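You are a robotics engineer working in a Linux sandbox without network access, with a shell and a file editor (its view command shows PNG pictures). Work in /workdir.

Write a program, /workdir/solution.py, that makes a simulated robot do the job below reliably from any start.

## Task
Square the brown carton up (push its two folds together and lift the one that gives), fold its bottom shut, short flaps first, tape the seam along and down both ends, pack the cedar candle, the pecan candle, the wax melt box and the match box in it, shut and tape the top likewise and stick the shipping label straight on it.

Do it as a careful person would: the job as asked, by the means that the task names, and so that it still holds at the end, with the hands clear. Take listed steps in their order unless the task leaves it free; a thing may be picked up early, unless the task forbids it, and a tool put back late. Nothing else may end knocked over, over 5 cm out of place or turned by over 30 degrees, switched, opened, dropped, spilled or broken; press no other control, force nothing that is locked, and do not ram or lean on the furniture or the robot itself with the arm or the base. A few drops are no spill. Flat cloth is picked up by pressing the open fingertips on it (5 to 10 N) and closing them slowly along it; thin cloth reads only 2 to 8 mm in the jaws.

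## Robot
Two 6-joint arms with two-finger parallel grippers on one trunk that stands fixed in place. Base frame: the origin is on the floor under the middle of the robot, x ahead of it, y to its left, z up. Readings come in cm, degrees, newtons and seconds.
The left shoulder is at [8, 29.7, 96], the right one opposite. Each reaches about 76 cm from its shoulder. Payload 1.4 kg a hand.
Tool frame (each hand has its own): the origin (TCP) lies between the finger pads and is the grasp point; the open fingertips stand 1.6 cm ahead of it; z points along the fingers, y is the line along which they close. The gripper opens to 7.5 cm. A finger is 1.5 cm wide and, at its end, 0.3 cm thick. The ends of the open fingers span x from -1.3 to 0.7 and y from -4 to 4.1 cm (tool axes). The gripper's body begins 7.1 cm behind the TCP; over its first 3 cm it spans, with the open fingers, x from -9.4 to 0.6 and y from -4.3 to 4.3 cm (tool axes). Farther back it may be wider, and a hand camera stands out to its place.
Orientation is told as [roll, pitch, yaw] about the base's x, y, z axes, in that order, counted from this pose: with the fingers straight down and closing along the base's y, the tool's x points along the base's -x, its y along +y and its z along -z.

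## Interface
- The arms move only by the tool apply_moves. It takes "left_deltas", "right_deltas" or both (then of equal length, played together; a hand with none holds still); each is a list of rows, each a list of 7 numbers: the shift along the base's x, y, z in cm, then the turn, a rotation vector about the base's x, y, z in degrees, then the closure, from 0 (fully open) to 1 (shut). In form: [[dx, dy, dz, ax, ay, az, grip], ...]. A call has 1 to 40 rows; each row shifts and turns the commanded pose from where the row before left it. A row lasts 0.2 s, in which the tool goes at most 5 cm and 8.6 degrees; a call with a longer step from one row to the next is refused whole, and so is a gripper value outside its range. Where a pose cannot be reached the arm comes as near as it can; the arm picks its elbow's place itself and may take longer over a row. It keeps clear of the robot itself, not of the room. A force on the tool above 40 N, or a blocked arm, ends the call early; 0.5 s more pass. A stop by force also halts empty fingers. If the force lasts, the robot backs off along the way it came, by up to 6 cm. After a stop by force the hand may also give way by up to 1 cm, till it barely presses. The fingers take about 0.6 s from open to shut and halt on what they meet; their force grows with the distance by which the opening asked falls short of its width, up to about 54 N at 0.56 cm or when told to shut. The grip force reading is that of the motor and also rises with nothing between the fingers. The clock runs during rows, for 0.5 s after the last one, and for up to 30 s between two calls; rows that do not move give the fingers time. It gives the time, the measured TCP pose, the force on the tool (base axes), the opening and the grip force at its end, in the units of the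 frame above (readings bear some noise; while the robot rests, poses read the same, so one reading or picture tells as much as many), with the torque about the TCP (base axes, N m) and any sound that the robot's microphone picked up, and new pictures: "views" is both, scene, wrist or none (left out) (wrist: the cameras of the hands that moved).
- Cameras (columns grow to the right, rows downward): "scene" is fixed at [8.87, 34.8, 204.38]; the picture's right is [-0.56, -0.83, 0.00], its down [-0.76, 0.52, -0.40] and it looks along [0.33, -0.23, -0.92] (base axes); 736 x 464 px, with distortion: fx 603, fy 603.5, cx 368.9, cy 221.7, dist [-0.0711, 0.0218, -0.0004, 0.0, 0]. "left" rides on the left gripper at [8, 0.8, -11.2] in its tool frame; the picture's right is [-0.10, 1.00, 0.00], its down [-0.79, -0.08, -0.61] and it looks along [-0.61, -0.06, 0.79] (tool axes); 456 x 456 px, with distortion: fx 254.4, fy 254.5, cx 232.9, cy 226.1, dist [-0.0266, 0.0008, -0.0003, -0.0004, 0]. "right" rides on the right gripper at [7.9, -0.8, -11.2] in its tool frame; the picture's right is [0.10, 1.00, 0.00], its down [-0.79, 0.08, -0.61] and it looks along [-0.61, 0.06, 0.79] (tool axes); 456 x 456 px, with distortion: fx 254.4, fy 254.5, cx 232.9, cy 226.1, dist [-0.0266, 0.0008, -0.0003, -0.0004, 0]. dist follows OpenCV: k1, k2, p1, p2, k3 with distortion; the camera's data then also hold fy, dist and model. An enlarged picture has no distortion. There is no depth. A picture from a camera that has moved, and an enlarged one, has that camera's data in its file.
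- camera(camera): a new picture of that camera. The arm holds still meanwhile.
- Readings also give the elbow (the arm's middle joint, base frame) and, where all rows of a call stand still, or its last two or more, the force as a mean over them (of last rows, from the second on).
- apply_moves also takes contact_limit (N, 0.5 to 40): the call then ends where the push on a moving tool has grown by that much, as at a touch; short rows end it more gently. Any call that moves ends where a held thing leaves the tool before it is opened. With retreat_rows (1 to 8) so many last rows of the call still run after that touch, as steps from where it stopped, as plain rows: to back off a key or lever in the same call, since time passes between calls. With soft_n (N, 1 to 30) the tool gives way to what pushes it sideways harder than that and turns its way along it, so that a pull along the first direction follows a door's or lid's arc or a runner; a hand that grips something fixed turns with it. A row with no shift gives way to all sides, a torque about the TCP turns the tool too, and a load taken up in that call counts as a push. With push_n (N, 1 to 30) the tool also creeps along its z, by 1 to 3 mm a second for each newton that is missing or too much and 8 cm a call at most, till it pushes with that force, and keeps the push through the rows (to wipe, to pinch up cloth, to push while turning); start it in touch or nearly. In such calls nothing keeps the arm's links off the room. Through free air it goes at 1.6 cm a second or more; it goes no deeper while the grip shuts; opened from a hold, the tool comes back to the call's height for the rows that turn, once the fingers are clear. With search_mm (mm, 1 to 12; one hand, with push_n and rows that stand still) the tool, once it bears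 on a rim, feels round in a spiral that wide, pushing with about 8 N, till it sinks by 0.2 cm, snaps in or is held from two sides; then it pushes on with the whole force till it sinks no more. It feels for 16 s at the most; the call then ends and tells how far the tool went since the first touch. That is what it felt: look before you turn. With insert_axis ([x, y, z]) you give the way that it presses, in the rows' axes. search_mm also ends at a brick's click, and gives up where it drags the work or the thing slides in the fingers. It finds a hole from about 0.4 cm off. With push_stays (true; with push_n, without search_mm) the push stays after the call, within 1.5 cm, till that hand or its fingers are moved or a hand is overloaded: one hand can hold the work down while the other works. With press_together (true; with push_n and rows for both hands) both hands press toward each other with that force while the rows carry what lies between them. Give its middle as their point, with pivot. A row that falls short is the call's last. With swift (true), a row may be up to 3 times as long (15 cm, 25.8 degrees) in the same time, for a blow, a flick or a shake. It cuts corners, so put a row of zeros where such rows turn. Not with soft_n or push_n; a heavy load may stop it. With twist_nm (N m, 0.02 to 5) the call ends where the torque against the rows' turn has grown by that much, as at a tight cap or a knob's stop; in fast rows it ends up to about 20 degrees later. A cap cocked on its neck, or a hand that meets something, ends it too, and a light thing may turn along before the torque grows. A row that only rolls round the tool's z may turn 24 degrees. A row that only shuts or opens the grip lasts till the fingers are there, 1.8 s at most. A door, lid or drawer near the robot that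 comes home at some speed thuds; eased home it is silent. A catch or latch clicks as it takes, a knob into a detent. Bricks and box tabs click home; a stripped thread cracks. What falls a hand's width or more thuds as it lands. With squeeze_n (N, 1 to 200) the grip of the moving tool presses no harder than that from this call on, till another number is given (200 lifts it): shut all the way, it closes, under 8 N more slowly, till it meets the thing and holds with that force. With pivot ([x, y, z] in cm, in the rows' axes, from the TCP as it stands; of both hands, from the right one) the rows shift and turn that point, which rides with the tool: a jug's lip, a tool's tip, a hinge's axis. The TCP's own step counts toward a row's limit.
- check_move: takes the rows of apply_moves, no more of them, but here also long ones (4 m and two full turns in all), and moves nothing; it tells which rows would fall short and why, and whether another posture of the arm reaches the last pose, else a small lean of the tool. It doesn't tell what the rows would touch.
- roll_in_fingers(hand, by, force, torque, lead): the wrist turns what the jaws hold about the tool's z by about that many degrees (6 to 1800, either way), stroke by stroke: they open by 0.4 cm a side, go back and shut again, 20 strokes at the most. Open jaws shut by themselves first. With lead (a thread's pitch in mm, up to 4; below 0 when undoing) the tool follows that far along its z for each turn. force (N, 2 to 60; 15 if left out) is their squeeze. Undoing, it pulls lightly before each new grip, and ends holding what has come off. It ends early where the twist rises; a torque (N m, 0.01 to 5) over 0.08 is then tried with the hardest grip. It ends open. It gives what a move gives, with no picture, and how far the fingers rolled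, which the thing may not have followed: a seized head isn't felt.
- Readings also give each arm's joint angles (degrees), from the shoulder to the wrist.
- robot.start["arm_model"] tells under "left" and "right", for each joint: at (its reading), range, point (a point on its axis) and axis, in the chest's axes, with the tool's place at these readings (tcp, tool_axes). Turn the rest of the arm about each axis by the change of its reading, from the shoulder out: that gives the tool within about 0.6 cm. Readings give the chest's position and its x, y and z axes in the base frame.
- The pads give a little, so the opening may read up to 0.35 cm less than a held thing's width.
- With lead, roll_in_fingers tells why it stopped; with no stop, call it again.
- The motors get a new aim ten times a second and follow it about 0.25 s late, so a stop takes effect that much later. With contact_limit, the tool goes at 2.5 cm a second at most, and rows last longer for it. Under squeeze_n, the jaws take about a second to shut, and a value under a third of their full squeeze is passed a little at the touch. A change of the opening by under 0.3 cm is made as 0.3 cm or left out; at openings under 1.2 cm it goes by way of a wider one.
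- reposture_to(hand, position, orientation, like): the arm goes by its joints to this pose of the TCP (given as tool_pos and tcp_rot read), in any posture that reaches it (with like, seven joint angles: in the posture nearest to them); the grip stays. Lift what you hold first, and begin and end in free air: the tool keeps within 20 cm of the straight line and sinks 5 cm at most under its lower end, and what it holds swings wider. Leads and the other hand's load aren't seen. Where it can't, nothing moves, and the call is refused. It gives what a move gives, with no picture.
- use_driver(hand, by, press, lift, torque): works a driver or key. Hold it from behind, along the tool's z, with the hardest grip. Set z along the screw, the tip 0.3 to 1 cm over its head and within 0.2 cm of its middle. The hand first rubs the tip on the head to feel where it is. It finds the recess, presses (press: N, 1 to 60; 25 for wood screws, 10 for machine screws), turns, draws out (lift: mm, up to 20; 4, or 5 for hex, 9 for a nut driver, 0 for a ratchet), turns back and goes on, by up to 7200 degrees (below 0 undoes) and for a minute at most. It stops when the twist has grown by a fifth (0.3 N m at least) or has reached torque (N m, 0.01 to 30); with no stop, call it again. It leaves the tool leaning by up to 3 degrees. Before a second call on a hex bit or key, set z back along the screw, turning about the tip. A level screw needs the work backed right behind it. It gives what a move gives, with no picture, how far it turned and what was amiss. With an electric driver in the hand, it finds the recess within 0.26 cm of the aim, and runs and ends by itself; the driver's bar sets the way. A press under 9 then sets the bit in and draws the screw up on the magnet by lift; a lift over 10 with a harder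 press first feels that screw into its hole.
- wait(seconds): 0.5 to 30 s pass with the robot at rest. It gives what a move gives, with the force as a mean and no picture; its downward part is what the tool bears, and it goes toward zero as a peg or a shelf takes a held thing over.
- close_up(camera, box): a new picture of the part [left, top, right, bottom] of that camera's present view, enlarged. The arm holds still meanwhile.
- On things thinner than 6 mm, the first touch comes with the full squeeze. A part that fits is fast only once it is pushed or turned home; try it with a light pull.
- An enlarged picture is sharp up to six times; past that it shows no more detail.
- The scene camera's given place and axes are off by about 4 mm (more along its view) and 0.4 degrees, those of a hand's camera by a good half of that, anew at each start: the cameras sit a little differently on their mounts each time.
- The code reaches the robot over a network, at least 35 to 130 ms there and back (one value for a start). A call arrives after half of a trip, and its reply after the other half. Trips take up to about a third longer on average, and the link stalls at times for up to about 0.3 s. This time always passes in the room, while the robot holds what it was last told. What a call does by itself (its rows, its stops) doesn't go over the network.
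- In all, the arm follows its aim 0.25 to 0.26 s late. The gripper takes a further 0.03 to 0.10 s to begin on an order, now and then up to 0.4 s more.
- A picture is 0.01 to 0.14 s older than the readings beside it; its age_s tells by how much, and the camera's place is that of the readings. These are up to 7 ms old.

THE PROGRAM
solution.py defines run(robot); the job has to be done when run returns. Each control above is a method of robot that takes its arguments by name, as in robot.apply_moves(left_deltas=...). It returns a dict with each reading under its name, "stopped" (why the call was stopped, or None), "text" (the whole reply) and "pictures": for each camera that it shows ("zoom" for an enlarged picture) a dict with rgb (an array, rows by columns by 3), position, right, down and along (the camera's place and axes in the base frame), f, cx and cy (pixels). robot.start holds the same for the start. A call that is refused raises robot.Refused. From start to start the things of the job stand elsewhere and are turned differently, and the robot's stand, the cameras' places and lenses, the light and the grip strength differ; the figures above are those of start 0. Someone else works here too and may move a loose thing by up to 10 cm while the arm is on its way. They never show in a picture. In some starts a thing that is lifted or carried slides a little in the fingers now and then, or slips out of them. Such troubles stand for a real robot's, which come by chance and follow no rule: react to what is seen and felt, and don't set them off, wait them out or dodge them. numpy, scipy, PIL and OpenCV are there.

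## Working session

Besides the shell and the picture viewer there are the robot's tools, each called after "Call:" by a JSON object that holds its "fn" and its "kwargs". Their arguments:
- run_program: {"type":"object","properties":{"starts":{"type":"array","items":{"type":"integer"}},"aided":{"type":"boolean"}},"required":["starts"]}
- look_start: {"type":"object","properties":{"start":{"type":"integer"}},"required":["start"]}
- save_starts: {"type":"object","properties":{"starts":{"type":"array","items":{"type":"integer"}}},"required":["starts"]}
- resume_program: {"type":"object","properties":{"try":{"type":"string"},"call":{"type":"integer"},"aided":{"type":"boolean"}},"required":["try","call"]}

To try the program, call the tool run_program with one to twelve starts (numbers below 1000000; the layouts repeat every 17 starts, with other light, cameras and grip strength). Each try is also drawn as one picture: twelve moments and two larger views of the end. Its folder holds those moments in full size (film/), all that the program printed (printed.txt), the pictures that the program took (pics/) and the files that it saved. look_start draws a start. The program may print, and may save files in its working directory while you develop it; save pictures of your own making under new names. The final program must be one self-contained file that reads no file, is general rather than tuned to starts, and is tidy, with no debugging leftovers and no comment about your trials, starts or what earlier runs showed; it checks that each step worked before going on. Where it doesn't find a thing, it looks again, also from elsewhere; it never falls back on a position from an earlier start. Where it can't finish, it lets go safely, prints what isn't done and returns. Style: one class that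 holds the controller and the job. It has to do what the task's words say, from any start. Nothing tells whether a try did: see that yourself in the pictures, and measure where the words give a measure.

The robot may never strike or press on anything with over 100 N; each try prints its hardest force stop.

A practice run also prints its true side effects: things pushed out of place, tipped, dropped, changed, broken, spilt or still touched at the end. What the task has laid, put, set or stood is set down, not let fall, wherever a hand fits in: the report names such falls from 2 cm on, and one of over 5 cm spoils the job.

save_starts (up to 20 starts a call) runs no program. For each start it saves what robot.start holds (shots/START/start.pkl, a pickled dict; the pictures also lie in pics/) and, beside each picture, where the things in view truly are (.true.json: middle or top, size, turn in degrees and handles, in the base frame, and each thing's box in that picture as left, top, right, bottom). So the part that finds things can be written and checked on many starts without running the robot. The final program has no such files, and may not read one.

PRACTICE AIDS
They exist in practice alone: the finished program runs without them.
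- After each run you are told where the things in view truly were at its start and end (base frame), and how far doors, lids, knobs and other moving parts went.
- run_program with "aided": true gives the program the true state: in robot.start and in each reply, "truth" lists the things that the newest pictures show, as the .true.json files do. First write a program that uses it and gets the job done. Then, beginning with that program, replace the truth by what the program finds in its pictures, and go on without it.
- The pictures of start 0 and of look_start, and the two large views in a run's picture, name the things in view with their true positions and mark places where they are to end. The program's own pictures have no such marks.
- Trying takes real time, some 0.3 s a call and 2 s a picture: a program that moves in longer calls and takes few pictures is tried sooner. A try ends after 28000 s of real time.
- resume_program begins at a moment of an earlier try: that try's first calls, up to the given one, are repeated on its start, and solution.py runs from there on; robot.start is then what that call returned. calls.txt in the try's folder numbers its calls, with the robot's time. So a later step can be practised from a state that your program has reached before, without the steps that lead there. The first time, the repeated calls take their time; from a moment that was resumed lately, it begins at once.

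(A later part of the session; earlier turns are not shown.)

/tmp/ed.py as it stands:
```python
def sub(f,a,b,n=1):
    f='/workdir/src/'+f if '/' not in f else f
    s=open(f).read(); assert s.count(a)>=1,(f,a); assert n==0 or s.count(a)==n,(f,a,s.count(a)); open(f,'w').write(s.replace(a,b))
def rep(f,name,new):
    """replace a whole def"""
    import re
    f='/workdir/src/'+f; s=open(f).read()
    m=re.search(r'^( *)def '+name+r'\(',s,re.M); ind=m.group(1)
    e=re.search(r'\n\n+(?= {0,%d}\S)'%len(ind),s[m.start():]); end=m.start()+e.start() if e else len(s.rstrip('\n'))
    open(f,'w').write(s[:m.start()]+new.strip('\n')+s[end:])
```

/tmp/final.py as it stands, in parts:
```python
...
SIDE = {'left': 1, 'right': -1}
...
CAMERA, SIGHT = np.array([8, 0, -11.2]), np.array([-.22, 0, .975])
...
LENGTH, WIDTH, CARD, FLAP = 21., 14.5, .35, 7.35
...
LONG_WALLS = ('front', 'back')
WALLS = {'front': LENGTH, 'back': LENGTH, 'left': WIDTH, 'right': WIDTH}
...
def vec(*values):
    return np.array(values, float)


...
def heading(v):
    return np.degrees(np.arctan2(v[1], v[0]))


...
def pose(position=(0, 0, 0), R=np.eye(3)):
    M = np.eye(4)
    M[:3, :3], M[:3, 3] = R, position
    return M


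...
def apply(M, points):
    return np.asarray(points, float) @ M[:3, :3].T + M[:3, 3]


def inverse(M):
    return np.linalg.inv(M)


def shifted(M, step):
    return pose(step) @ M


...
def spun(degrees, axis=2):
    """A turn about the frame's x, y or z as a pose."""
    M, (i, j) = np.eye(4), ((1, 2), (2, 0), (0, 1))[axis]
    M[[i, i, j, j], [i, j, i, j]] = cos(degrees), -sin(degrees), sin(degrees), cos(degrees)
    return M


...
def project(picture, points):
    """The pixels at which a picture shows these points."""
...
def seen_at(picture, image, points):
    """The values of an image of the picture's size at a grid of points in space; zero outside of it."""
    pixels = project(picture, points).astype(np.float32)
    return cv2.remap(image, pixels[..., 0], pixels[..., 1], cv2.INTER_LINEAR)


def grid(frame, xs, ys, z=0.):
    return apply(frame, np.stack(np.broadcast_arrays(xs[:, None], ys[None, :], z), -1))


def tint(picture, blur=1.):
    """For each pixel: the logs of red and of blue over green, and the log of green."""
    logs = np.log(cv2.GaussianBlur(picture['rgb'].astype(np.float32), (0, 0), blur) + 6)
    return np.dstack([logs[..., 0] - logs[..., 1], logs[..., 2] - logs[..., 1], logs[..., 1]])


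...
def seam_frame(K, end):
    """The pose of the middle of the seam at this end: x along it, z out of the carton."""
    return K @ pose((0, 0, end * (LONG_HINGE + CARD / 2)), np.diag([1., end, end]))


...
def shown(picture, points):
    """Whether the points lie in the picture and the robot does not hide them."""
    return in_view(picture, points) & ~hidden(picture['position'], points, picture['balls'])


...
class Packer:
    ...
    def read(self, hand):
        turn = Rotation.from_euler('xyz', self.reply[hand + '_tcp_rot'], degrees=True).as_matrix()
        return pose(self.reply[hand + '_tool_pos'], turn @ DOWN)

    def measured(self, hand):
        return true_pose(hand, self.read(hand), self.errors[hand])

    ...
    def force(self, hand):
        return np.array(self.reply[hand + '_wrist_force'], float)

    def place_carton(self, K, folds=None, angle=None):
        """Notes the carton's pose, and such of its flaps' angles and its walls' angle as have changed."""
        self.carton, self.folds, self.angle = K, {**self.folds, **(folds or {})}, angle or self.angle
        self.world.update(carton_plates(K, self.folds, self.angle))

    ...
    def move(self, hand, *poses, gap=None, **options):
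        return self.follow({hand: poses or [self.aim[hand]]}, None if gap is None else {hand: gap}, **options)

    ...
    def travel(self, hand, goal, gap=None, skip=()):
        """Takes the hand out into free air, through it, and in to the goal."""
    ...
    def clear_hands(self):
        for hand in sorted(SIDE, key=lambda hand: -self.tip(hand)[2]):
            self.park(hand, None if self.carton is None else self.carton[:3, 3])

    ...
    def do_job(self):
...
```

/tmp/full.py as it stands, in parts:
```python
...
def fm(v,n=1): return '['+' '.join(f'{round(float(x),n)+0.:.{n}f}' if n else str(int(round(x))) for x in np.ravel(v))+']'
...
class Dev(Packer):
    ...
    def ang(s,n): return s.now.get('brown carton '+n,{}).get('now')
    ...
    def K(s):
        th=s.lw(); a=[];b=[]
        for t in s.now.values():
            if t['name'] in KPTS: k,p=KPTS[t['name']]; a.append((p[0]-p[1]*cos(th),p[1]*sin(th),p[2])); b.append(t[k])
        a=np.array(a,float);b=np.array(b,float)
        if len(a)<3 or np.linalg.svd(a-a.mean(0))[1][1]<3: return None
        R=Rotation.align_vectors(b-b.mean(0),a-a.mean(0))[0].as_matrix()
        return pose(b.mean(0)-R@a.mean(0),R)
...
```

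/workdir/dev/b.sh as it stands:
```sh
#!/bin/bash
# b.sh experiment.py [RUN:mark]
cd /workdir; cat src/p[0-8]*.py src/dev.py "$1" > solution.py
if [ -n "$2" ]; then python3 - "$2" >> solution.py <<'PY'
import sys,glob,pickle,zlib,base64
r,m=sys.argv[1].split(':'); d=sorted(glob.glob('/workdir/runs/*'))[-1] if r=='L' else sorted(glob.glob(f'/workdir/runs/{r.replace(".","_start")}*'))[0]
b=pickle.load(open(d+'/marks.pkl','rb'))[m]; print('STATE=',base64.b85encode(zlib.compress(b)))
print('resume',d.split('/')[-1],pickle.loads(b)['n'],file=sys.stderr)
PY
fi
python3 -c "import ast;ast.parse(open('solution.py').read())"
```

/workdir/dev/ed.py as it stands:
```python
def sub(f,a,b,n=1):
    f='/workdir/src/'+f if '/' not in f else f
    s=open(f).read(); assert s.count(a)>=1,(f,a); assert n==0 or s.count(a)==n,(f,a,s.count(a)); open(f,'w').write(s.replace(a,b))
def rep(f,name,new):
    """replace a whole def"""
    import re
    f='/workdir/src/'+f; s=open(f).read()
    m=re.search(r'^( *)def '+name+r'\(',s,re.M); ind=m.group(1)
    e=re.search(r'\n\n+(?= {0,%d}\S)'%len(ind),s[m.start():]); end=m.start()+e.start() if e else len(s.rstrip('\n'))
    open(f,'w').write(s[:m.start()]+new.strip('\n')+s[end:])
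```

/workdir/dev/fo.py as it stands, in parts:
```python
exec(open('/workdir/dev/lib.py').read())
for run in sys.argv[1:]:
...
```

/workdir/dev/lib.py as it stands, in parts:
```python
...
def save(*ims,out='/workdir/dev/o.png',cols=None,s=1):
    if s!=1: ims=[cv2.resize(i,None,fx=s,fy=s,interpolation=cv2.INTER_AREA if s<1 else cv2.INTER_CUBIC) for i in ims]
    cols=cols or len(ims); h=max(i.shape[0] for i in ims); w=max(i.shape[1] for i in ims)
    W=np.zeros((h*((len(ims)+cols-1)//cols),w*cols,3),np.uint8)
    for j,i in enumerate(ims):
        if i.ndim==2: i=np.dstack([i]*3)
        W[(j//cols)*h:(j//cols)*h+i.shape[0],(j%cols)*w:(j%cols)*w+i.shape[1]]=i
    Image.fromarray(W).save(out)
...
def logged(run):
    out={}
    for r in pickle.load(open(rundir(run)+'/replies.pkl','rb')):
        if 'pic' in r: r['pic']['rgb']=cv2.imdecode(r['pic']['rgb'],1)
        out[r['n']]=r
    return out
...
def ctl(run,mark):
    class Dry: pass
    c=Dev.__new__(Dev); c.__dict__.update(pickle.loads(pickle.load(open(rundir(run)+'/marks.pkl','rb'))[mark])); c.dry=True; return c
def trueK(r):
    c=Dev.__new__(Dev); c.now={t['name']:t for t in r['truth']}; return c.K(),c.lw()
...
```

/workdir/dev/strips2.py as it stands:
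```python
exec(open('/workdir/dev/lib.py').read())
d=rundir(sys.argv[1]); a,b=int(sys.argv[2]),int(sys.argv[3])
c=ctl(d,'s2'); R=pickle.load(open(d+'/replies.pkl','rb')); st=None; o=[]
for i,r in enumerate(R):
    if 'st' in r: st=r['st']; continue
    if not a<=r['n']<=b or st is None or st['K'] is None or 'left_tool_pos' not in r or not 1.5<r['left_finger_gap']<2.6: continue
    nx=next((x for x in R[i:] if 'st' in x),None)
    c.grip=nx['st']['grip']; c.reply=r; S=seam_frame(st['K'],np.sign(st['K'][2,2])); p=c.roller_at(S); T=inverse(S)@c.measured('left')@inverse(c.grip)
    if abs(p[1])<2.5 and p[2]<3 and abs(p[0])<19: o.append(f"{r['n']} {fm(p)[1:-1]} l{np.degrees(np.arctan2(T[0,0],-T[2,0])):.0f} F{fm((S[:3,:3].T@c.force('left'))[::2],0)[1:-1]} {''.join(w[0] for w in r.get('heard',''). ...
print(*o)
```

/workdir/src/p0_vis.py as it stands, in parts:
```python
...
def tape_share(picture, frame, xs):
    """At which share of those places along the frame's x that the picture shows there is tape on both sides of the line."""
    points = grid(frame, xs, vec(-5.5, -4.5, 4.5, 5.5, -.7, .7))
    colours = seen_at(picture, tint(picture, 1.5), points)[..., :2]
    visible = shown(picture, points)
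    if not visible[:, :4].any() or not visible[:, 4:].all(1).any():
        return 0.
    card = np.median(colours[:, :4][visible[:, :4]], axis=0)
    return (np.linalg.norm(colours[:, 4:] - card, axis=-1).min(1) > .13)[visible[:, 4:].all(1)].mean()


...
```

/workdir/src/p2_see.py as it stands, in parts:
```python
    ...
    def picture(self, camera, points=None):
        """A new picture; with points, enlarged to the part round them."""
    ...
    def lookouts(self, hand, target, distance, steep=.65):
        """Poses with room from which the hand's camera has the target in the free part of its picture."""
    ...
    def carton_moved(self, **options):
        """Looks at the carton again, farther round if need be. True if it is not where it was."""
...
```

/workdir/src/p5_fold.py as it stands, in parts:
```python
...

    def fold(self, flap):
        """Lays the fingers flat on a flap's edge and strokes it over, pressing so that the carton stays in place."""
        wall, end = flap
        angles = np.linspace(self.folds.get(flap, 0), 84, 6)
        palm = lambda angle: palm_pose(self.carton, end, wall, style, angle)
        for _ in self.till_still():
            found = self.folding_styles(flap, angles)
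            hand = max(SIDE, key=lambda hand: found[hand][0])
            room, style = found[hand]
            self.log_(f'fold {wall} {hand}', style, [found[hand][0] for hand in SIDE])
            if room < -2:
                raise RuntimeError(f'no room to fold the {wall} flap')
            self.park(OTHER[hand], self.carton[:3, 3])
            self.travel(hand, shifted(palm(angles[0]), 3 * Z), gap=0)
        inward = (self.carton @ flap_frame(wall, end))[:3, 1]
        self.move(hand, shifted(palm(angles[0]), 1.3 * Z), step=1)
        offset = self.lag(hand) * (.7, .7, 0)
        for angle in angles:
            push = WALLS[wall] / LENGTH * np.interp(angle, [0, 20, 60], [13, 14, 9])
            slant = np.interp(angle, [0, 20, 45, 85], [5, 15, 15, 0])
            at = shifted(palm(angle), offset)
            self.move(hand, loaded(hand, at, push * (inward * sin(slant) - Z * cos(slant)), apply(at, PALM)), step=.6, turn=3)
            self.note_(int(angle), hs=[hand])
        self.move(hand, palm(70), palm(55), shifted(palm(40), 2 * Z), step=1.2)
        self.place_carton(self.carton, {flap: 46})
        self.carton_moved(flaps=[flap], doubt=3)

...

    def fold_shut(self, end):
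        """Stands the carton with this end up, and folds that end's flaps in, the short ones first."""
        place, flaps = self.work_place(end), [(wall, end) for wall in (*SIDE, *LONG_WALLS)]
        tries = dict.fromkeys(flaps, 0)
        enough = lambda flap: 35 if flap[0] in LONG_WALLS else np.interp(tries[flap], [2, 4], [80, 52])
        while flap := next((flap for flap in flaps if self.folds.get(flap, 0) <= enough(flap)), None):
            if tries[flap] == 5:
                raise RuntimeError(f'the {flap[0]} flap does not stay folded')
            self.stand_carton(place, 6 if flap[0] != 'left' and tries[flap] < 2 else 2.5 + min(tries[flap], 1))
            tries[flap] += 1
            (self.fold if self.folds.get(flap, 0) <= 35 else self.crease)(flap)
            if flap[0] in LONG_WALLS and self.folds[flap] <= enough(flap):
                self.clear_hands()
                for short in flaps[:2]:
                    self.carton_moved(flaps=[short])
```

View /workdir/runs/086_start177/film.png

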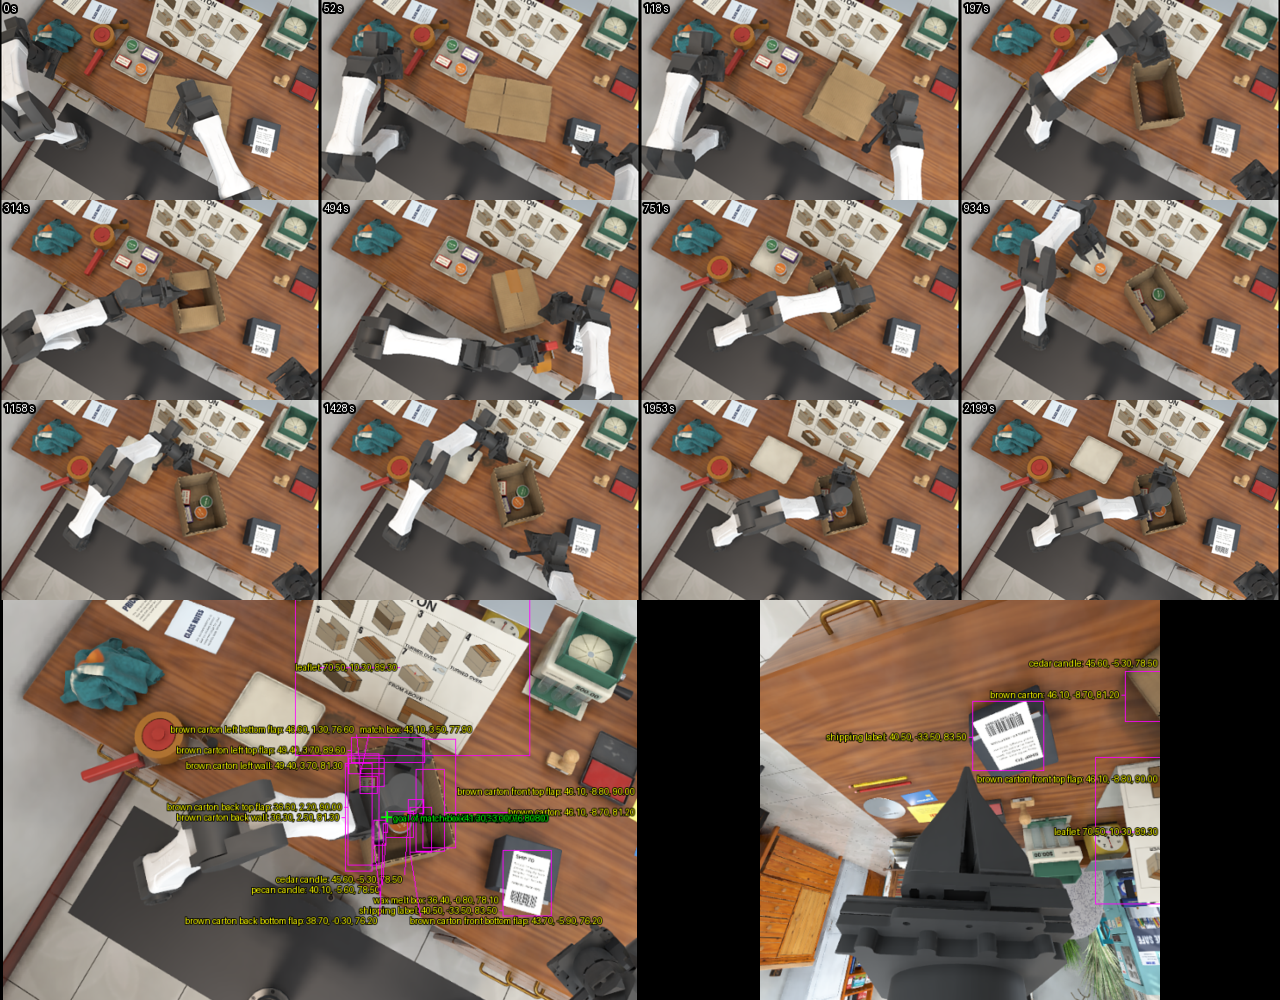

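```bash
cd /workdir; python3 - <<'E'
exec(open('dev/lib.py').read())
L=logged('086.177'); c=ctl('086.177','s5'); was=None
for n,x in L.items():
    if n>300 or not x.get('truth'): continue
    c.now={t['name']:t for t in x['truth']}; v=(c.ang('back top flap'),c.ang('front top flap'))
    if v[0] is not None and (was is None or abs(v[0]-was)>1.5): print(n,v,end=' '); was=v[0]
print()
for n in range(295,304):
    x=L[n]; c.reply=x; K,w=trueK(x); Ki=inverse(K); M=Ki@c.measured('left')
    print(n,f"tum{heading((K[2,2],K[2,1])):.0f}",fm(apply(M,(.5,0,1.6))),fm(apply(M,(-.6,0,1.6))),fm(M[:3,2],2),fm(Ki[:3,:3]@c.force('left'),0))
E
awk '/@s3=/,/@s4=/' runs/086_start177/log.txt | tr '\n' ' ' | sed 's/ err[^ ]* [^ ]* [^ ]*//g; s/NOTE heard//g; s/  */ /g' | cut -c1-1500; grep -n "def carton_holds" -A14 src/p0*.py | cut -c1-190; grep -n "def carton_plates" -A14 src/p0*.py | cut -c1-190
```

```text
1 (0.0, 0.0) 100 (1.9, None) 127 (0.1, None) 155 (17.9, -2.8) 156 (4.3, 8.7) 168 (8.7, None) 172 (5.4, None) 255 (7.0, None) 259 (9.3, None) 261 (5.2, None) 
295 tum90 [13.2 -3.9 3.6] [13.4 -3.3 4.5] [-0.55 -0.60 0.59] [3 0 3]
296 tum90 [12.1 -3.1 4.0] [12.4 -2.5 4.9] [-0.54 -0.60 0.59] [3 -2 3]
297 tum90 [11.3 -3.0 3.9] [11.6 -2.4 4.8] [-0.53 -0.60 0.60] [8 0 1]
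298 tum60 [11.3 -3.5 3.8] [11.6 -3.4 4.9] [-0.56 -0.80 0.21] [3 0 -2]
299 tum-14 [11.2 -3.9 3.1] [11.5 -4.9 3.5] [-0.55 -0.45 -0.71] [2 7 1]
300 tum-16 [11.2 -3.9 3.1] [11.4 -4.9 3.5] [-0.53 -0.42 -0.74] [3 4 0]
301 tum-5 [11.2 -3.9 3.2] [11.5 -4.8 3.8] [-0.53 -0.56 -0.63] [7 -1 0]
302 tum-2 [11.2 -3.9 3.3] [11.5 -4.8 3.9] [-0.54 -0.59 -0.60] [6 1 0]
303 tum-0 [11.7 -3.5 3.6] [11.9 -4.3 4.2] [-0.53 -0.60 -0.60] [-3 3 1]
@s3=68 t131 <work on the carton: [43.0 -1.0 88.4]36 2.8> <hold: [0.0 -2.8 -3.0]-1 2.0> <pinch: [40 15 15 32 15 15] > #72 saw q0.93/1 | <skew: [] -1.3> #82 saw q0.73/1 | w87 K[43.3 -1.0 88.4] x70 <draw the carton square: [] 0.9> #86 saw q0.70/1 | K[43.4 -1.0 88.4] #92 saw q0.80/1 | w90 K[41.8 -0.7 88.4] x37 <fold left left: [-4 150 5 20 0] 0.6 0.6> #98 saw q0.84/1 | <flap: [59 19] 6.0 5.6> #107 saw q0.89/1 lb59 | lb59 w88 K[42.0 -0.6 88.4] <crease left: [4 7 -45 180] 0.6 -66.3> #112 saw q0.78/2 lb59 | K[41.9 -0.6 88.4] #120 saw q0.78/2 | lb87 w87 K[42.6 -0.3 88.4] x34 <fold right right: [0 0 5 12 0] 0.6 1.1> #124 saw q0.82/1 | K[42.7 -0.4 88.4] <flap: [55 2] 5.8 5.8> #133 saw q0.90/1 rb55 | lb86 rb56 K[41.6 -0.7 88.4] <crease right: [-4 0 12 0] 0.0 1.3> #138 saw q0.81/2 rb55 | #146 saw q0.82/2 | lb84 rb82 K[40.3 -1.1 88.4] x38 <fold front left: [0 0 5 12 0] 1.1 0.3> #150 saw q0.87/1 | <flap: [47 -8] 5.2 4.5> #159 saw q0.93/1 fb47 | bt4 fb49 lb88 rb86 w89 K[41.5 -2.2 88.4] <fold back right: [-6 300 5 5 0] -1.3 0.0> #164 saw q0.94/1 fb47 | <flap: [50 17] 5.2 4.6> #173 saw q0.96/1 fb47 bb50 | bb49 bt5 lb87 rb87 K[41.5 -2.0 88.4] x41 @s4=173 t367 <work on the carton: [43.0 -1.0 88.4]36 2.8> <lay the gun down: [28.0 51.7 78.9]-43 2.0> <gun: [44.9 45.8 78.9]0 8.5> <grip: [0 -4 0] 7.0> <gun: [27.3 51.3 78.9]-44 11.1> <hold: [4] 4.0> #197 saw q0.85/1 fb47 bb50 | 
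src/p0_geom.py:385:def carton_holds(start, end):
src/p0_geom.py-386-    """Poses in the carton's frame on whose x axis two fingertips may hold it, the best one first.
src/p0_geom.py-387-
src/p0_geom.py-388-    To turn it by its own weight: low down, on the side that is to rise. To shift it lying: above its middle. To slide it
src/p0_geom.py-389-    standing: by its short walls, or else by its long ones. The axis is a little askew, against the walls' urge to fold flat.
src/p0_geom.py-390-    """
src/p0_geom.py-391-    if quarters(start) != quarters(end):
src/p0_geom.py-392-        return [pose((0, 4, 3) * (end[2, :3] - low * start[2, :3])) @ spun(-PINCH_SKEW) for low in (.7, .4)]
src/p0_geom.py-393-    if quarters(start) % 2:
src/p0_geom.py-394-        return [pose(high * start[2, :3]) @ spun(-PINCH_SKEW) for high in (3, 5.5)]
src/p0_geom.py-395-    return [pose(2 * Z), pose(2 * Z) @ spun(90 * np.sign(start[1, 1]))]
src/p0_geom.py-396-
src/p0_geom.py-397-
src/p0_geom.py-398-def pinch_span(hold):
src/p0_geom.py-399-    return (LENGTH if hold[0, 0] > .5 else WIDTH) + 2 * CARD
src/p0_geom.py:334:def carton_plates(K, folds=None, angle=90.):
src/p0_geom.py-335-    """The walls and flaps as boxes. Folds holds the flaps' angles by (wall, end); end is 1 on top, -1 below."""
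src/p0_geom.py-336-    plates = {}
src/p0_geom.py-337-    for wall, width in WALLS.items():
src/p0_geom.py-338-        plates['carton ' + wall] = (K @ wall_frame(wall, angle) @ pose((0, -CARD / 2, 0)), vec(width / 2, CARD / 2, HINGE[wall]))
src/p0_geom.py-339-        for end in (1, -1):
src/p0_geom.py-340-            flap = flap_frame(wall, end, (folds or {}).get((wall, end), 0.), angle) @ pose((0, 0, FLAP / 2))
src/p0_geom.py-341-            plates[f'carton {wall} {end}'] = (K @ flap, vec(width / 2 - .3, CARD / 2, FLAP / 2))
src/p0_geom.py-342-    return plates
src/p0_geom.py-343-
src/p0_geom.py-344-
src/p0_geom.py-345-def plate_corners(plates):
src/p0_geom.py-346-    return np.concatenate([box_corners(*plate) for plate in plates.values()])
src/p0_geom.py-347-
src/p0_geom.py-348-
```

```bash
cd /workdir; awk '/def look_at_carton/,/def lookouts/' src/p2_see.py | head -75 | cut -c1-190; awk '/@s4=/,/@e2=/' runs/086_start184/log.txt | tr '\n' ' ' | sed 's/ err[^ ]* [^ ]* [^ ]*//g; s/NOTE heard//g; s/  */ /g' | cut -c1-1500; python3 dev/strips2.py 086.184 215 290
```

```text
    def look_at_carton(self, flaps=(), doubt=1.5, hands=(), bent=1.):
        """Fits the carton's place, its walls' angle and these flaps' angles to new pictures. Gives how well they fit.

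        Doubt: by how many cm it may have moved. Bent: by how many degrees its walls may have.
        """
        K, folds = self.carton, self.folds
        points = plate_points(carton_plates(K, folds, self.angle))
        pictures = [self.picture('scene', box_corners(pose(points.mean(0)), np.ptp(points, axis=0) / 2 + 2 + doubt))]
        if shown(pictures[0], points).mean() < .7:
            hands = [hand for hand in SIDE if shown(self.placed(hand, self.lens(hand)), points).mean() > .25]
        pictures += [self.picture(hand) for hand in hands]

        def state(p):
            changed = {**folds, **dict(zip(flaps, p[4:]))}
            upright = 0 if abs(K[2, 2]) > .7 else WIDTH / 2 * (sin(p[3]) - sin(self.angle))
            return pose((p[0], p[1], upright), np.eye(3)) @ turned(K, K[:3, 3], Z, p[2]), changed, p[3]

        guess = vec(0, 0, 0, self.angle, *(folds.get(flap, 0) for flap in flaps))
        spread = vec(1.5, 1.5, 5, bent, *[12] * len(flaps))

        def fit(start):
            views = lambda p: card_views(pictures, plate_points(carton_plates(*state(p))))
            boxes = lambda p: list(carton_plates(*state(p)).values())
            p, edges = fit_boxes(views(start), boxes, start, spread, (4, 2, .8), self.random)
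            return p, edges, outline_match(views(p), boxes(p))

        shift = likeliest_shift(pictures[0], card_likeness(pictures[0], self.card), points, doubt)
        p, edges, match = max(fit(guess), fit(np.r_[shift, guess[3:]]), key=lambda found: sum(found[1:]))
        if flaps:
            unfolded = fit(np.r_[p[:4], guess[4:] - 44])
            self.log_('flap', [p[4], unfolded[0][4]], [10 * edges, 10 * unfolded[1]])
            p, edges, match = unfolded if unfolded[1] > edges + .02 else (p, edges, match)
        self.place_carton(*state(p))
        self.seen_(match, len(pictures))
        return match

    def carton_moved(self, **options):
        """Looks at the carton again, farther round if need be. True if it is not where it was."""
        before, angle = self.carton, self.angle
        if self.look_at_carton(**options) < GOOD_FIT:
            self.place_carton(before, angle=angle)
            if self.look_at_carton(**{**options, 'doubt': 12}) < POOR_FIT:
                self.place_carton(before, angle=angle)
                raise RuntimeError('the carton is lost from sight')
        return apart(before, self.carton) > 1.2

    def till_still(self, **options):
        """Yields anew for as long as the carton is afterwards found to have been moved."""
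        for _ in range(4):
            yield
            if not self.carton_moved(**options):
                return
        raise RuntimeError('the carton does not stay in its place')

    def find_carton(self):
        """Finds the flat carton in the scene camera's picture, or else in those of the hands."""
        for camera in ('scene', *SIDE):
            if camera in SIDE:
                self.look_over(camera, vec(42, 0, TABLE), 48)
            flat, score = flat_carton(self.picture(camera))
            if score > .45:
                self.place_carton(lying(flat, FLAT))
                if self.look_at_carton(hands=[camera] * (camera in SIDE), bent=.2) > GOOD_FIT:
                    return
            if camera in SIDE:
                self.park(camera)
        raise RuntimeError('the flat carton is not to be seen')

    def sight_of_carton(self, camera):
        """What a new picture shows of the carton: the hand's reading, the picture as read, and points on edges in it."""
        plates = carton_plates(self.carton, None, FLAT)
        points, boxes = plate_points(plates), list(plates.values())
        picture = self.picture(camera, box_corners(pose(points.mean(0)), np.ptp(points, axis=0) / 2 + 3) if camera == 'scene' else None)
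        pivot = picture['position'] if camera == 'scene' else self.measured(camera)[:3, 3]
        build = lambda p: [(inverse(nudge(p, pivot)) @ M, half) for M, half in boxes]
@s4=190 t384 <work on the carton: [39.0 -4.0 88.4]36 2.6> <hold: [0.0 0.0 2.0]0 1.8> <pinch: [40 60 60 32 -45 -45] > #197 saw q0.72/3 fb51 bb49 | <skew: [] 0.7> #209 saw q0.70/3 fb51 bb49 | lb88 K[38.4 -3.7 88.4] x38 <lay the gun down: [31.0 45.8 78.9]-22 1.9> <gun: [36.5 41.8 78.9]4 8.6> <grip: [0 -5 1] 5.7> <gun: [30.1 45.6 78.9]-22 9.9> <hold: [4] 4.0> #232 saw q0.77/1 fb51 bb49 | fb49 <hold: [4] 4.0> #237 saw q0.85/1 | bb90 fb90 lb90 rb90 K[38.3 -3.6 88.4] <grip: [1 1 0] 8.2> #241 rip #242 rip #243 rip, rip <: [] 0.5 0.3> #248 rip #249 rip #251 snap #258 saw q0.66/1 | rb91 K[38.4 -3.7 88.4] <tape: [] 0.0> <hold: [4] 4.0> #261 saw q0.73/1 | K[38.3 -3.6 88.4] <hold: [4] 4.0> #266 saw q0.83/1 | K[38.4 -3.7 88.4] <grip: [0 0 -1] 8.4> #270 rip #271 rip #272 rip, rip <: [] 0.5 0.2> #277 rip #278 rip #280 snap #287 saw q0.73/1 | lb91 <tape: [] 0.0> attempt>tape_shut @e1=288 t584 Could not tape the bottom: the tape does not lie on the seam. <grip: [0 -1 0] 8.4> #301 saw q0.75/1 | <work on the carton: [39.0 -4.0 88.4]36 2.6> <gun: [29.7 45.7 78.9]-21 10.0> <hold: [4] 4.0> #309 saw q0.74/1 | bb90 rb91 <hold: [4] 4.0> #315 saw q0.65/2 | x39 <grip: [0 1 -1] 8.0> #320 rip #321 rip #322 rip #323 rip <: [] 0.5 0.2> #327 rip #328 rip #330 snap #337 saw q0.69/1 | K[38.5 -3.7 88.4] x38 <tape: [] 0.1> <hold: [4] 4.0> #340 saw q0.76/1 | <hold: [4] 4.0> #346 saw q0.63/2 | <grip: [1 0 0] 8.3> #350 rip #351 rip #352 rip #353 rip <: [] 0.5 0.5> #357 rip #358 rip #360 snap #367 saw q0.69/1 | <tap
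241 3.2 -0.4 0.6 l-39 F-1 3 r| 242 5.7 0.5 0.5 l-45 F-3 2 r| 243 9.7 0.2 0.5 l-50 F-3 -1 rr| 244 12.2 -0.2 -0.3 l-51 F-1 -3 | 245 11.5 -0.1 0.2 l-52 F-1 -2 | 246 11.7 -0.4 0.0 l-52 F0 -1 | 247 12.3 -0.3 -1.4 l-52 F3 -4 | 248 11.9 0.1 -3.0 l-51 F4 -2 r| 249 11.9 0.2 -5.6 l-52 F6 -2 r| 250 11.8 0.3 -5.3 l-43 F9 -5 | 251 12.1 0.2 -4.9 l-33 F9 -6 S| 252 12.5 0.0 -4.5 l-21 F11 -3 | 253 15.9 -0.1 -4.1 l-15 F-2 -4 | 254 18.4 -0.5 -1.0 l-10 F1 -5 | 255 18.4 -0.4 -1.0 l-10 F1 -5 | 256 18.4 -0.4 -1.0 l-10 F1 -5 | 257 18.4 -0.5 -1.0 l-10 F0 -5 | 260 18.5 -0.5 -1.0 l-10 F0 -6 | 262 18.5 -0.5 -1.0 l-10 F0 -5 | 263 18.5 -0.5 -1.0 l-10 F0 -5 | 264 18.5 -0.5 -1.0 l-10 F1 -6 | 265 18.5 -0.5 -1.0 l-10 F0 -5 | 270 3.8 0.2 0.6 l-39 F0 2 r| 271 5.9 0.7 0.4 l-45 F-2 2 r| 272 9.7 0.2 0.4 l-50 F-2 1 rr| 273 12.3 -0.4 -0.3 l-51 F-3 -4 | 274 11.5 -0.3 0.3 l-52 F3 -1 | 275 11.8 -0.2 -0.1 l-52 F1 -3 | 276 12.4 -0.2 -0.7 l-52 F0 -3 | 277 12.1 0.1 -2.8 l-51 F4 -2 r| 278 12.0 0.1 -5.9 l-52 F6 -3 r| 279 12.0 0.2 -5.3 l-43 F6 -5 | 280 12.3 0.1 -4.8 l-32 F10 -5 S| 281 12.8 -0.1 -4.4 l-20 F11 -2 | 282 15.8 -0.2 -4.3 l-15 F-2 -6 | 283 18.3 -0.5 -1.0 l-10 F-1 -6 | 284 18.3 -0.5 -1.0 l-10 F0 -5 | 285 18.3 -0.5 -1.0 l-10 F0 -5 | 286 18.3 -0.5 -1.0 l-10 F-1 -6 | 289 18.6 -0.8 -0.6 l-10 F-1 -5 |
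```

```bash
cd /workdir; python3 - <<'E'
exec(open('dev/lib.py').read())
L=logged('086.184'); ims=[]
for n in (258,259,288):
    p=L[n]['pic']; im=p['rgb'].copy(); S=seam_frame(L[n]['st']['K'],-1)
    pts=grid(S,np.arange(5,10,.5),vec(-5.5,-4.5,4.5,5.5,-.7,.7))
    if n!=258:
        col=seen_at(p,tint(p,1.5),pts)[...,:2]; print(fm(col.mean(0),2),shown(p,pts).mean(0))
        for q in project(p,pts.reshape(-1,3)): cv2.circle(im,tuple(int(v) for v in q),1,(0,255,0),-1)
    ims.append(cv2.resize(im,(480,380)))
save(*ims)
E
grep -n "^def tint" -A8 src/p0*.py | cut -c1-170;  grep -ao "<tape: [^>]*>\|<wall: [^>]*>" runs/08[56]*/log.txt | sed 's/.*txt://' | sort | uniq -c
```

```text
[0.21 -0.32 0.21 -0.32 0.22 -0.32 0.22 -0.32 0.43 -0.81 0.30 -0.30] [1.  1.  0.8 0.8 1.  1. ]
[0.22 -0.31 0.22 -0.32 0.22 -0.32 0.22 -0.32 0.44 -0.88 0.31 -0.33] [1. 1. 1. 1. 1. 1.]
src/p0_geom.py:450:def tint(picture, blur=1.):
src/p0_geom.py-451-    """For each pixel: the logs of red and of blue over green, and the log of green."""
src/p0_geom.py-452-    logs = np.log(cv2.GaussianBlur(picture['rgb'].astype(np.float32), (0, 0), blur) + 6)
src/p0_geom.py-453-    return np.dstack([logs[..., 0] - logs[..., 1], logs[..., 2] - logs[..., 1], logs[..., 1]])
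src/p0_geom.py-454-
src/p0_geom.py-455-
src/p0_geom.py-456-def card_colour(picture, points):
src/p0_geom.py-457-    """The tint that the picture shows at these points of the carton."""
src/p0_geom.py-458-    samples = seen_at(picture, tint(picture), points[None])[0]
      7 <tape: [] 0.0>
      1 <tape: [] 0.1>
     90 <tape: [] 1.0>
     45 <wall: [] 1.0>
```

View /workdir/dev/o.png

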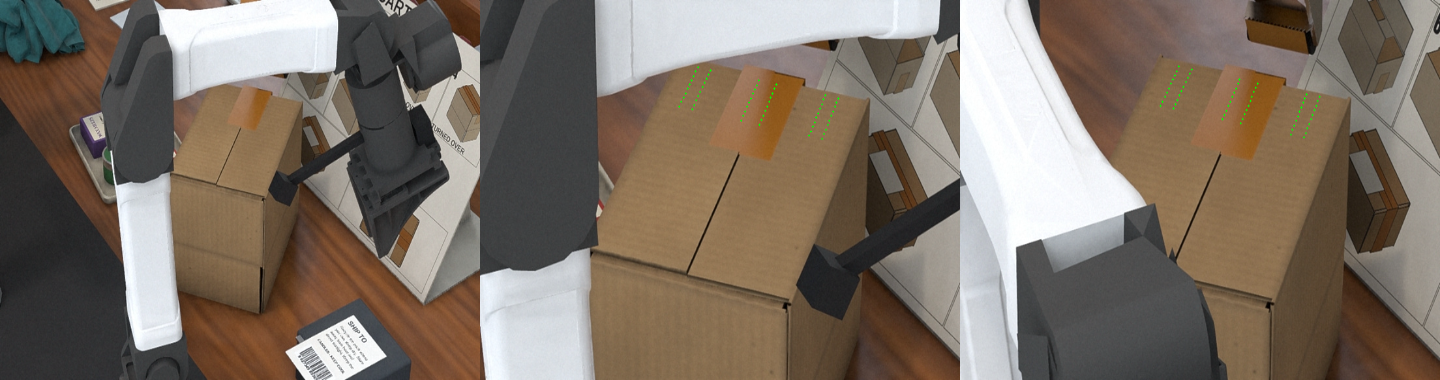

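```bash
cd /workdir; cat > dev/tp.py <<'E'
exec(open('/workdir/dev/lib.py').read())
P=[];N=[]
for d in sorted(glob.glob('/workdir/runs/08[3456]*')):
    log=open(d+'/log.txt').read().replace('\n',' '); L=None
    for k,m in enumerate(re.finditer(r'#(\d+) saw[^#]*<tape: [^>]*>( <wall)?',log)):
        L=L or logged(d); n=int(m.group(1))+1; p=L[n]['pic']; K=L[n]['st']['K']; S=seam_frame(K,round(K[2,2]))
        for xs,out in ((np.arange(5,10,.5),P),(np.arange(-9,-1,.5),P if m.group(2) else N)):
            pts=grid(S,xs,vec(-5.5,-4.5,4.5,5.5,-.7,.7)); col=seen_at(p,tint(p,1.5),pts); v=shown(p,pts)
            if v.mean()<.7: continue
            dlt=col[:,4:]-np.median(col[:,:4][v[:,:4]],axis=0)
            for s in (0,1): out.append((d[-12:],n,np.median(dlt[v[:,4+s],s],axis=0)))
for nm,A in (('pos',P),('neg',N)):
    D=np.array([a[2] for a in A]); f=np.linalg.norm(D.clip((-9,-9,0))/(.045,.11,.25),axis=1); o=np.argsort(f*(1 if nm=='pos' else -1))
    print(nm,len(A),fm(np.percentile(D,[2,50,98],axis=0).T,2))
    for i in o[:12:1 if nm=='neg' else 2]: print('  ',A[i][0],A[i][1],fm(D[i],2),round(f[i],1),end='')
    print()
E
python3 dev/tp.py 2>&1 | grep -v Warn
```

```text
pos 304 [0.09 0.17 0.23 -0.63 -0.30 -0.01 -0.20 -0.11 0.01]
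   086_start184 259 [0.09 0.01 0.02] 1.9   086_start184 527 [0.09 0.01 0.02] 1.9   086_start184 368 [0.09 0.00 0.01] 2.0   086_start184 288 [0.09 -0.01 0.02] 2.1   085_start150 271 [0.13 -0.15 -0.06] 3.2   085_start150 745 [0.13 -0.17 -0.08] 3.3
neg 108 [-0.01 0.00 0.00 0.00 0.01 0.02 -0.03 0.01 0.04]
   086_start177 224 [-0.01 0.02 0.04] 0.3   086_start184 419 [-0.01 -0.01 0.04] 0.3   086_start171 598 [-0.01 0.02 0.03] 0.3   086_start184 448 [-0.01 0.00 0.04] 0.3   086_start184 498 [-0.01 0.00 0.05] 0.3   086_start173 228 [-0.01 0.01 0.02] 0.2   086_start171 598 [-0.01 0.01 0.04] 0.2   085_start152 240 [-0.01 0.01 0.03] 0.2   083_start128 231 [-0.01 0.01 0.04] 0.2   086_start172 234 [-0.01 0.01 0.01] 0.2   085_start150 271 [-0.01 0.01 0.03] 0.2   085_start150 704 [-0.01 0.01 0.03] 0.2
```

```bash
cd /workdir; python3 - <<'E'
exec(open('dev/ed.py').read())
sub('p0_vis.py',"tint(picture, 1.5), points)[..., :2]","tint(picture, 1.5), points)")
sub('p0_vis.py',"""    return (np.linalg.norm(colours[:, 4:] - card, axis=-1).min(1) > .13)[visible[:, 4:].all(1)].mean()""",
"""    unlike = np.linalg.norm((colours[:, 4:] - card).clip((-9, -9, 0)) / (.04, .1, .25), axis=-1)
    return (unlike.min(1) > 1)[visible[:, 4:].all(1)].mean()""")
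sub('p5_fold.py','''    def fold(self, flap):
        """Lays the fingers flat on a flap's edge and strokes it over, pressing so that the carton stays in place."""
        wall, end = flap
        angles = np.linspace(self.folds.get(flap, 0), 84, 6)
''','''    def fold(self, flap, farthest=84):
        """Lays the fingers flat on a flap's edge and strokes it over, pressing so that the carton stays in place."""
        wall, end = flap
        angles = np.linspace(self.folds.get(flap, 0), farthest, 6 if farthest > 0 else 3)
''')
sub('p5_fold.py','''            push = WALLS[wall] / LENGTH * np.interp(angle, [0, 20, 60], [13, 14, 9])
            slant = np.interp(angle, [0, 20, 45, 85], [5, 15, 15, 0])
''','''            push = WALLS[wall] / LENGTH * np.interp(angle, [0, 20, 60], [13, 14, 9])
            slant = np.sign(farthest) * np.interp(abs(angle), [0, 20, 45, 85], [5, 15, 15, 0])
''')
sub('p5_fold.py','''        self.move(hand, palm(70), palm(55), shifted(palm(40), 2 * Z), step=1.2)
        self.place_carton(self.carton, {flap: 46})
''','''        self.move(hand, palm(.83 * farthest), palm(.65 * farthest), shifted(palm(.48 * farthest), 2 * Z), step=1.2)
        self.place_carton(self.carton, {flap: 46 if farthest > 0 else -3})
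''')
sub('p5_fold.py','''            if flap[0] in LONG_WALLS and self.folds[flap] <= enough(flap):
                self.clear_hands()
                for short in flaps[:2]:
                    self.carton_moved(flaps=[short])''','''            if self.folds[flap] <= 35:
                self.free_flap(flap, tries[flap])''')
sub('p5_fold.py','''    def fold_shut(self, end):''','''    def free_flap(self, flap, tries):
        """Looks at the flaps beside one that has not folded, and bends long ones outward that lean into its way."""
        self.clear_hands()
        for wall in SIDE if flap[0] in LONG_WALLS else LONG_WALLS:
            self.carton_moved(flaps=[(wall, flap[1])])
            if wall in LONG_WALLS and self.folds[wall, flap[1]] > 3.5 - 2 * tries:
                self.fold((wall, flap[1]), -18 - 3 * tries)

    def fold_shut(self, end):''')
E
cat > dev/e_flare.py <<'E'
def experiment(c):
    c.stop=10
    c.clear_hands()
    K=c.carton; wall=K@pose((LENGTH/2+CARD,0,0))@spun(90,1)
    poses = np.concatenate([c.lookouts('left', wall[:3, 3], distance, .3)[0] for distance in (20,22, 25, 28, 31)])
    c.travel('left', poses[np.argmin(poses[:, :3, :3] @ SIGHT @ wall[:3, 2])]); c.picture('left'); print('PIC',c.n)
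    c.do_job()
E
dev/b.sh dev/e_flare.py 086.177:s9; grep -n "def lookouts" -A14 src/p2_see.py | cut -c1-180
```

```text
24:    def lookouts(self, hand, target, distance, steep=.65):
25-        """Poses with room from which the hand's camera has the target in the free part of its picture."""
26-        turns = self.random.uniform((-50, -65, -110), (50, 5, 110), (400, 3))
27-        R = Rotation.from_euler('XY', turns[:, :2], degrees=True).as_matrix() @ DOWN @ [spun(a)[:3, :3] for a in turns[:, 2]]
28-        poses = np.array([pose(target - r @ (CAMERA + distance * SIGHT), r) for r in R if r[2] @ SIGHT < -steep])
29-        q, margin = self.joints(hand, poses)
30-        free = (margin > 10) & (self.clearances(hand, q).min(-1) > FREE_AIR)
31-        return poses[free], q[free]
32-
33-    def look_over(self, hand, target, distance=30):
34-        """Takes the hand to where it looks steeply down on the target."""
35-        for farther in (0, 6, 12):
36-            poses, q = self.lookouts(hand, target, distance + farther)
37-            if len(poses):
38-                way = np.abs(q - solve_joints(hand, self.aim[hand])[0]).max(1)resume 086_start177 500
```

Call:
{"fn": "resume_program", "kwargs": {"try": "086_start177", "call": 500, "aided": true}}

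```text
start 177: the program ran to its end; ended at 3209 s after 960 calls; force stops 0; side effects: none; picture: runs/087_start177/film.png
truly, at the start (base frame, cm): brown carton middle [38.0, 6.0, 76.2], turned -72.0 degrees; cedar candle middle [52.5, 34.5, 78.3], turned -90.0 degrees; brown carton inside top [33.8, 4.7, 83.6], turned -72.0 degrees; pecan candle middle [44.7, 25.5, 78.3], turned -90.0 degrees; wax melt box middle [52.7, 25.5, 77.8], turned -90.0 degrees; match box middle [44.5, 34.6, 77.5], turned -90.0 degrees; shipping label middle [40.5, -33.5, 83.5], turned -77.0 degrees; brown carton front bottom flap middle [29.7, 3.3, 76.2], turned to 0.0 degrees (shut 90.0, open 0.0); brown carton left bottom flap middle [29.1, 6.6, 76.8], turned to 0.0 degrees (shut 90.0, open 0.0); brown carton back bottom flap middle [34.2, -10.4, 77.1], turned to 0.0 degrees (shut 90.0, open 0.0); brown carton left wall middle [37.0, 9.1, 76.8], turned to 2.0 degrees (shut 90.0, open 0.0); brown carton back wall middle [42.5, -7.8, 77.1], turned to 178.0 degrees (shut 90.0, open 0.0); teal t-shirt middle [39.1, 68.9, 79.1], its own corners (two of the hem, then the upper outer ends) [[35.9, 67.8, 76.9], [38.5, 67.1, 76.1], [44.9, 60.3, 76.1], [36.4, 78.9, 76.2]], the middle of its top edge [43.5, 70.6, 76.2], 21% lying open; brown carton left top flap middle [45.0, 11.7, 76.8], turned to 0.0 degrees (shut 90.0, open 0.0); brown carton front top flap middle [46.4, 8.7, 76.2], turned to 0.0 degrees (shut 90.0, open 0.0); brown carton back top flap middle [50.8, -5.1, 77.1], turned to 0.0 degrees (shut 90.0, open 0.0)
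truly, at the end (base frame, cm): brown carton middle [46.2, -9.0, 81.3], turned -140.0 degrees; cedar candle middle [44.9, -4.1, 78.5], turned 20.0 degrees; brown carton inside top [41.4, -3.4, 76.8], turned -140.0 degrees; pecan candle middle [39.5, -5.3, 78.6], turned -118.0 degrees; wax melt box middle [36.6, -1.1, 78.0], turned -140.0 degrees; match box middle [43.4, 3.0, 77.8], turned -154.0 degrees; shipping label middle [40.5, -33.5, 83.5], turned -77.0 degrees; brown carton back top flap middle [36.6, 2.0, 90.0], turned to 4.1 degrees (shut 90.0, open 0.0); brown carton back wall middle [36.4, 2.2, 81.2], turned to 91.3 degrees (shut 90.0, open 0.0); brown carton left top flap middle [49.4, 3.4, 89.6], turned to 1.5 degrees (shut 90.0, open 0.0); brown carton right top flap middle [33.0, -10.3, 89.6], turned to -1.2 degrees (shut 90.0, open 0.0); brown carton front top flap middle [46.2, -9.1, 90.1], turned to -1.3 degrees (shut 90.0, open 0.0); brown carton left wall middle [49.5, 3.4, 81.3], turned to 88.7 degrees (shut 90.0, open 0.0); brown carton right wall middle [33.1, -10.3, 81.3], turned to 88.7 degrees (shut 90.0, open 0.0); brown carton back bottom flap middle [38.8, -0.7, 76.2], turned to 89.8 degrees (shut 90.0, open 0.0); brown carton left bottom flap middle [46.7, 1.0, 76.6], turned to 89.7 degrees (shut 90.0, open 0.0)
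truly, parts that move: brown carton front bottom flap turns from 90 (shut) to 0 (open) degrees: 0 at the start, 0 to 90.3 on the way, 89.6 at the end; brown carton left bottom flap turns from 90 (shut) to 0 (open) degrees: 0 at the start, -0.4 to 159.9 on the way, 89.7 at the end; brown carton back bottom flap turns from 90 (shut) to 0 (open) degrees: 0 at the start, -0.6 to 90.3 on the way, 89.8 at the end; brown carton left wall turns from 90 (shut) to 0 (open) degrees: 2 at the start, 2 to 135 on the way, 88.7 at the end; brown carton back wall turns from 90 (shut) to 0 (open) degrees: 178 at the start, 45 to 178 on the way, 91.3 at the end; brown carton left top flap turns from 90 (shut) to 0 (open) degrees: 0 at the start, 0 to 2.5 on the way, 1.5 at the end; brown carton front top flap turns from 90 (shut) to 0 (open) degrees: 0 at the start, -9 to 12.8 on the way, -1.3 at the end; brown carton back top flap turns from 90 (shut) to 0 (open) degrees: 0 at the start, -0.1 to 17.9 on the way, 4.1 at the end
0 180 5 5 0] 1.1 1.0> #1345 saw q0.92/1  err[0.9 -0.4 0.0]-0,-0 | fb90 K[41.2 -3.2 81.3]
<flap: [1 -33] 4.9 4.0> #1351 saw q0.96/1  err[0.9 -0.4 0.0]-0,-0 | lb90 K[41.3 -3.3 81.3]
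<flap: [1 1] 4.9 4.9> #1352 saw q0.96/1  err[0.9 -0.4 0.0]-0,-0 | 
<fold back left: [0 0 5 5 0] 1.1 0.9> #1355 saw q0.96/1  err[0.9 -0.4 0.0]-0,-0 | bb90
<flap: [1 -50] 4.6 3.5> #1361 saw q0.96/1  err[0.9 -0.4 0.0]0,-0 | rb90 K[41.3 -3.2 81.3]
<hold: [0.0 0.0 2.0]0 2.0> <pinch: [32 60 60 40 0 0] > #1366 saw q0.95/1  err[1.0 -0.4 0.0]-0,-0 | lb90 K[41.2 -3.2 81.3]
<skew: [] 2.5> #1376 saw q0.94/1  err[1.0 -0.3 0.0]-0,-0 | K[43.7 -0.8 81.3] x41
<fold left left: [-4 150 5 20 0] 0.6 0.6> #1379 saw q0.99/1  err[0.9 -0.4 0.0]-0,-0 | bt3 fb90
<flap: [31 1] 4.9 5.3> #1388 saw q0.97/1  err[0.9 -0.4 0.0]-0,-0 | bb90 K[40.9 -3.3 81.3] x39
<flap: [1 -29] 4.8 3.6> #1391 saw q1.00/1  err[0.9 -0.4 0.0]-0,-0 | rb90
<fold front left: [0 180 5 5 0] 1.1 1.0> #1395 saw q0.95/1  err[0.9 -0.4 0.0]0,-0 | fb90
<flap: [0 -36] 4.9 3.8> #1401 saw q0.96/1  err[0.9 -0.3 0.0]-0,-0 | lb90 K[41.0 -3.5 81.3]
<flap: [2 2] 4.9 4.9> #1402 saw q0.98/1  err[0.9 -0.3 0.0]-0,-0 | 
<fold back left: [0 0 5 5 0] 1.1 0.9> #1405 saw q0.97/1  err[0.9 -0.3 0.0]-0,-0 | bb90 K[41.1 -3.5 81.3]
<flap: [2 -52] 4.7 3.6> #1411 saw q0.97/1  err[0.9 -0.4 0.0]0,0 | bt4 K[41.0 -3.4 81.3]
<hold: [0.0 0.0 2.0]0 2.0> <pinch: [32 60 60 40 0 0] > #1416 saw q0.98/1  err[0.9 -0.4 0.0]-0,-0 | lb90
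<skew: [] 2.8> #1426 saw q0.94/1  err[1.0 -0.3 0.0]0,-0 | fb90 K[43.9 -0.9 81.3] x41
<fold left left: [-4 150 5 20 0] 0.6 0.6> #1429 saw q0.98/1  err[0.9 -0.3 0.0]-0,-0 | bt4
<flap: [31 1] 4.7 5.1> #1438 saw q0.95/1  err[0.9 -0.4 0.0]-0,-0 | bb90 K[41.2 -3.3 81.3] x40
<flap: [1 -40] 4.7 3.6> #1441 saw q0.97/1  err[1.0 -0.4 0.0]-0,-0 | rb90
<fold front left: [0 180 5 5 0] 1.1 1.0> #1444 saw q0.94/1  err[0.9 -0.4 0.0]-0,-0 | fb90
<flap: [0 -38] 5.0 4.0> #1450 saw q0.95/1  err[1.0 -0.4 0.0]-0,-0 | bt5 lb90 K[41.3 -3.5 81.3]
<flap: [3 3] 4.9 5.0> #1451 saw q0.96/1  err[0.9 -0.4 0.0]-0,-0 | 
<fold back left: [0 0 5 5 0] 1.1 0.9> #1454 saw q0.95/1  err[0.9 -0.4 0.0]-0,-0 | bb90 K[41.4 -3.5 81.3]
<flap: [1 2] 4.8 4.8> #1460 saw q0.95/1  err[0.9 -0.4 0.0]-0,-0 | bt4 lb90 K[41.3 -3.4 81.3]

attempt>fold_shut

@e4=1460 t3209 #728:the left wrist l #729:the left wrist l [#740 Run the left flap does not stay folded] [#980 Run the left flap does not stay folded] [#1219 Run the left flap does not stay folded] [#1460 Run the left flap does not stay folded] real 2604
```

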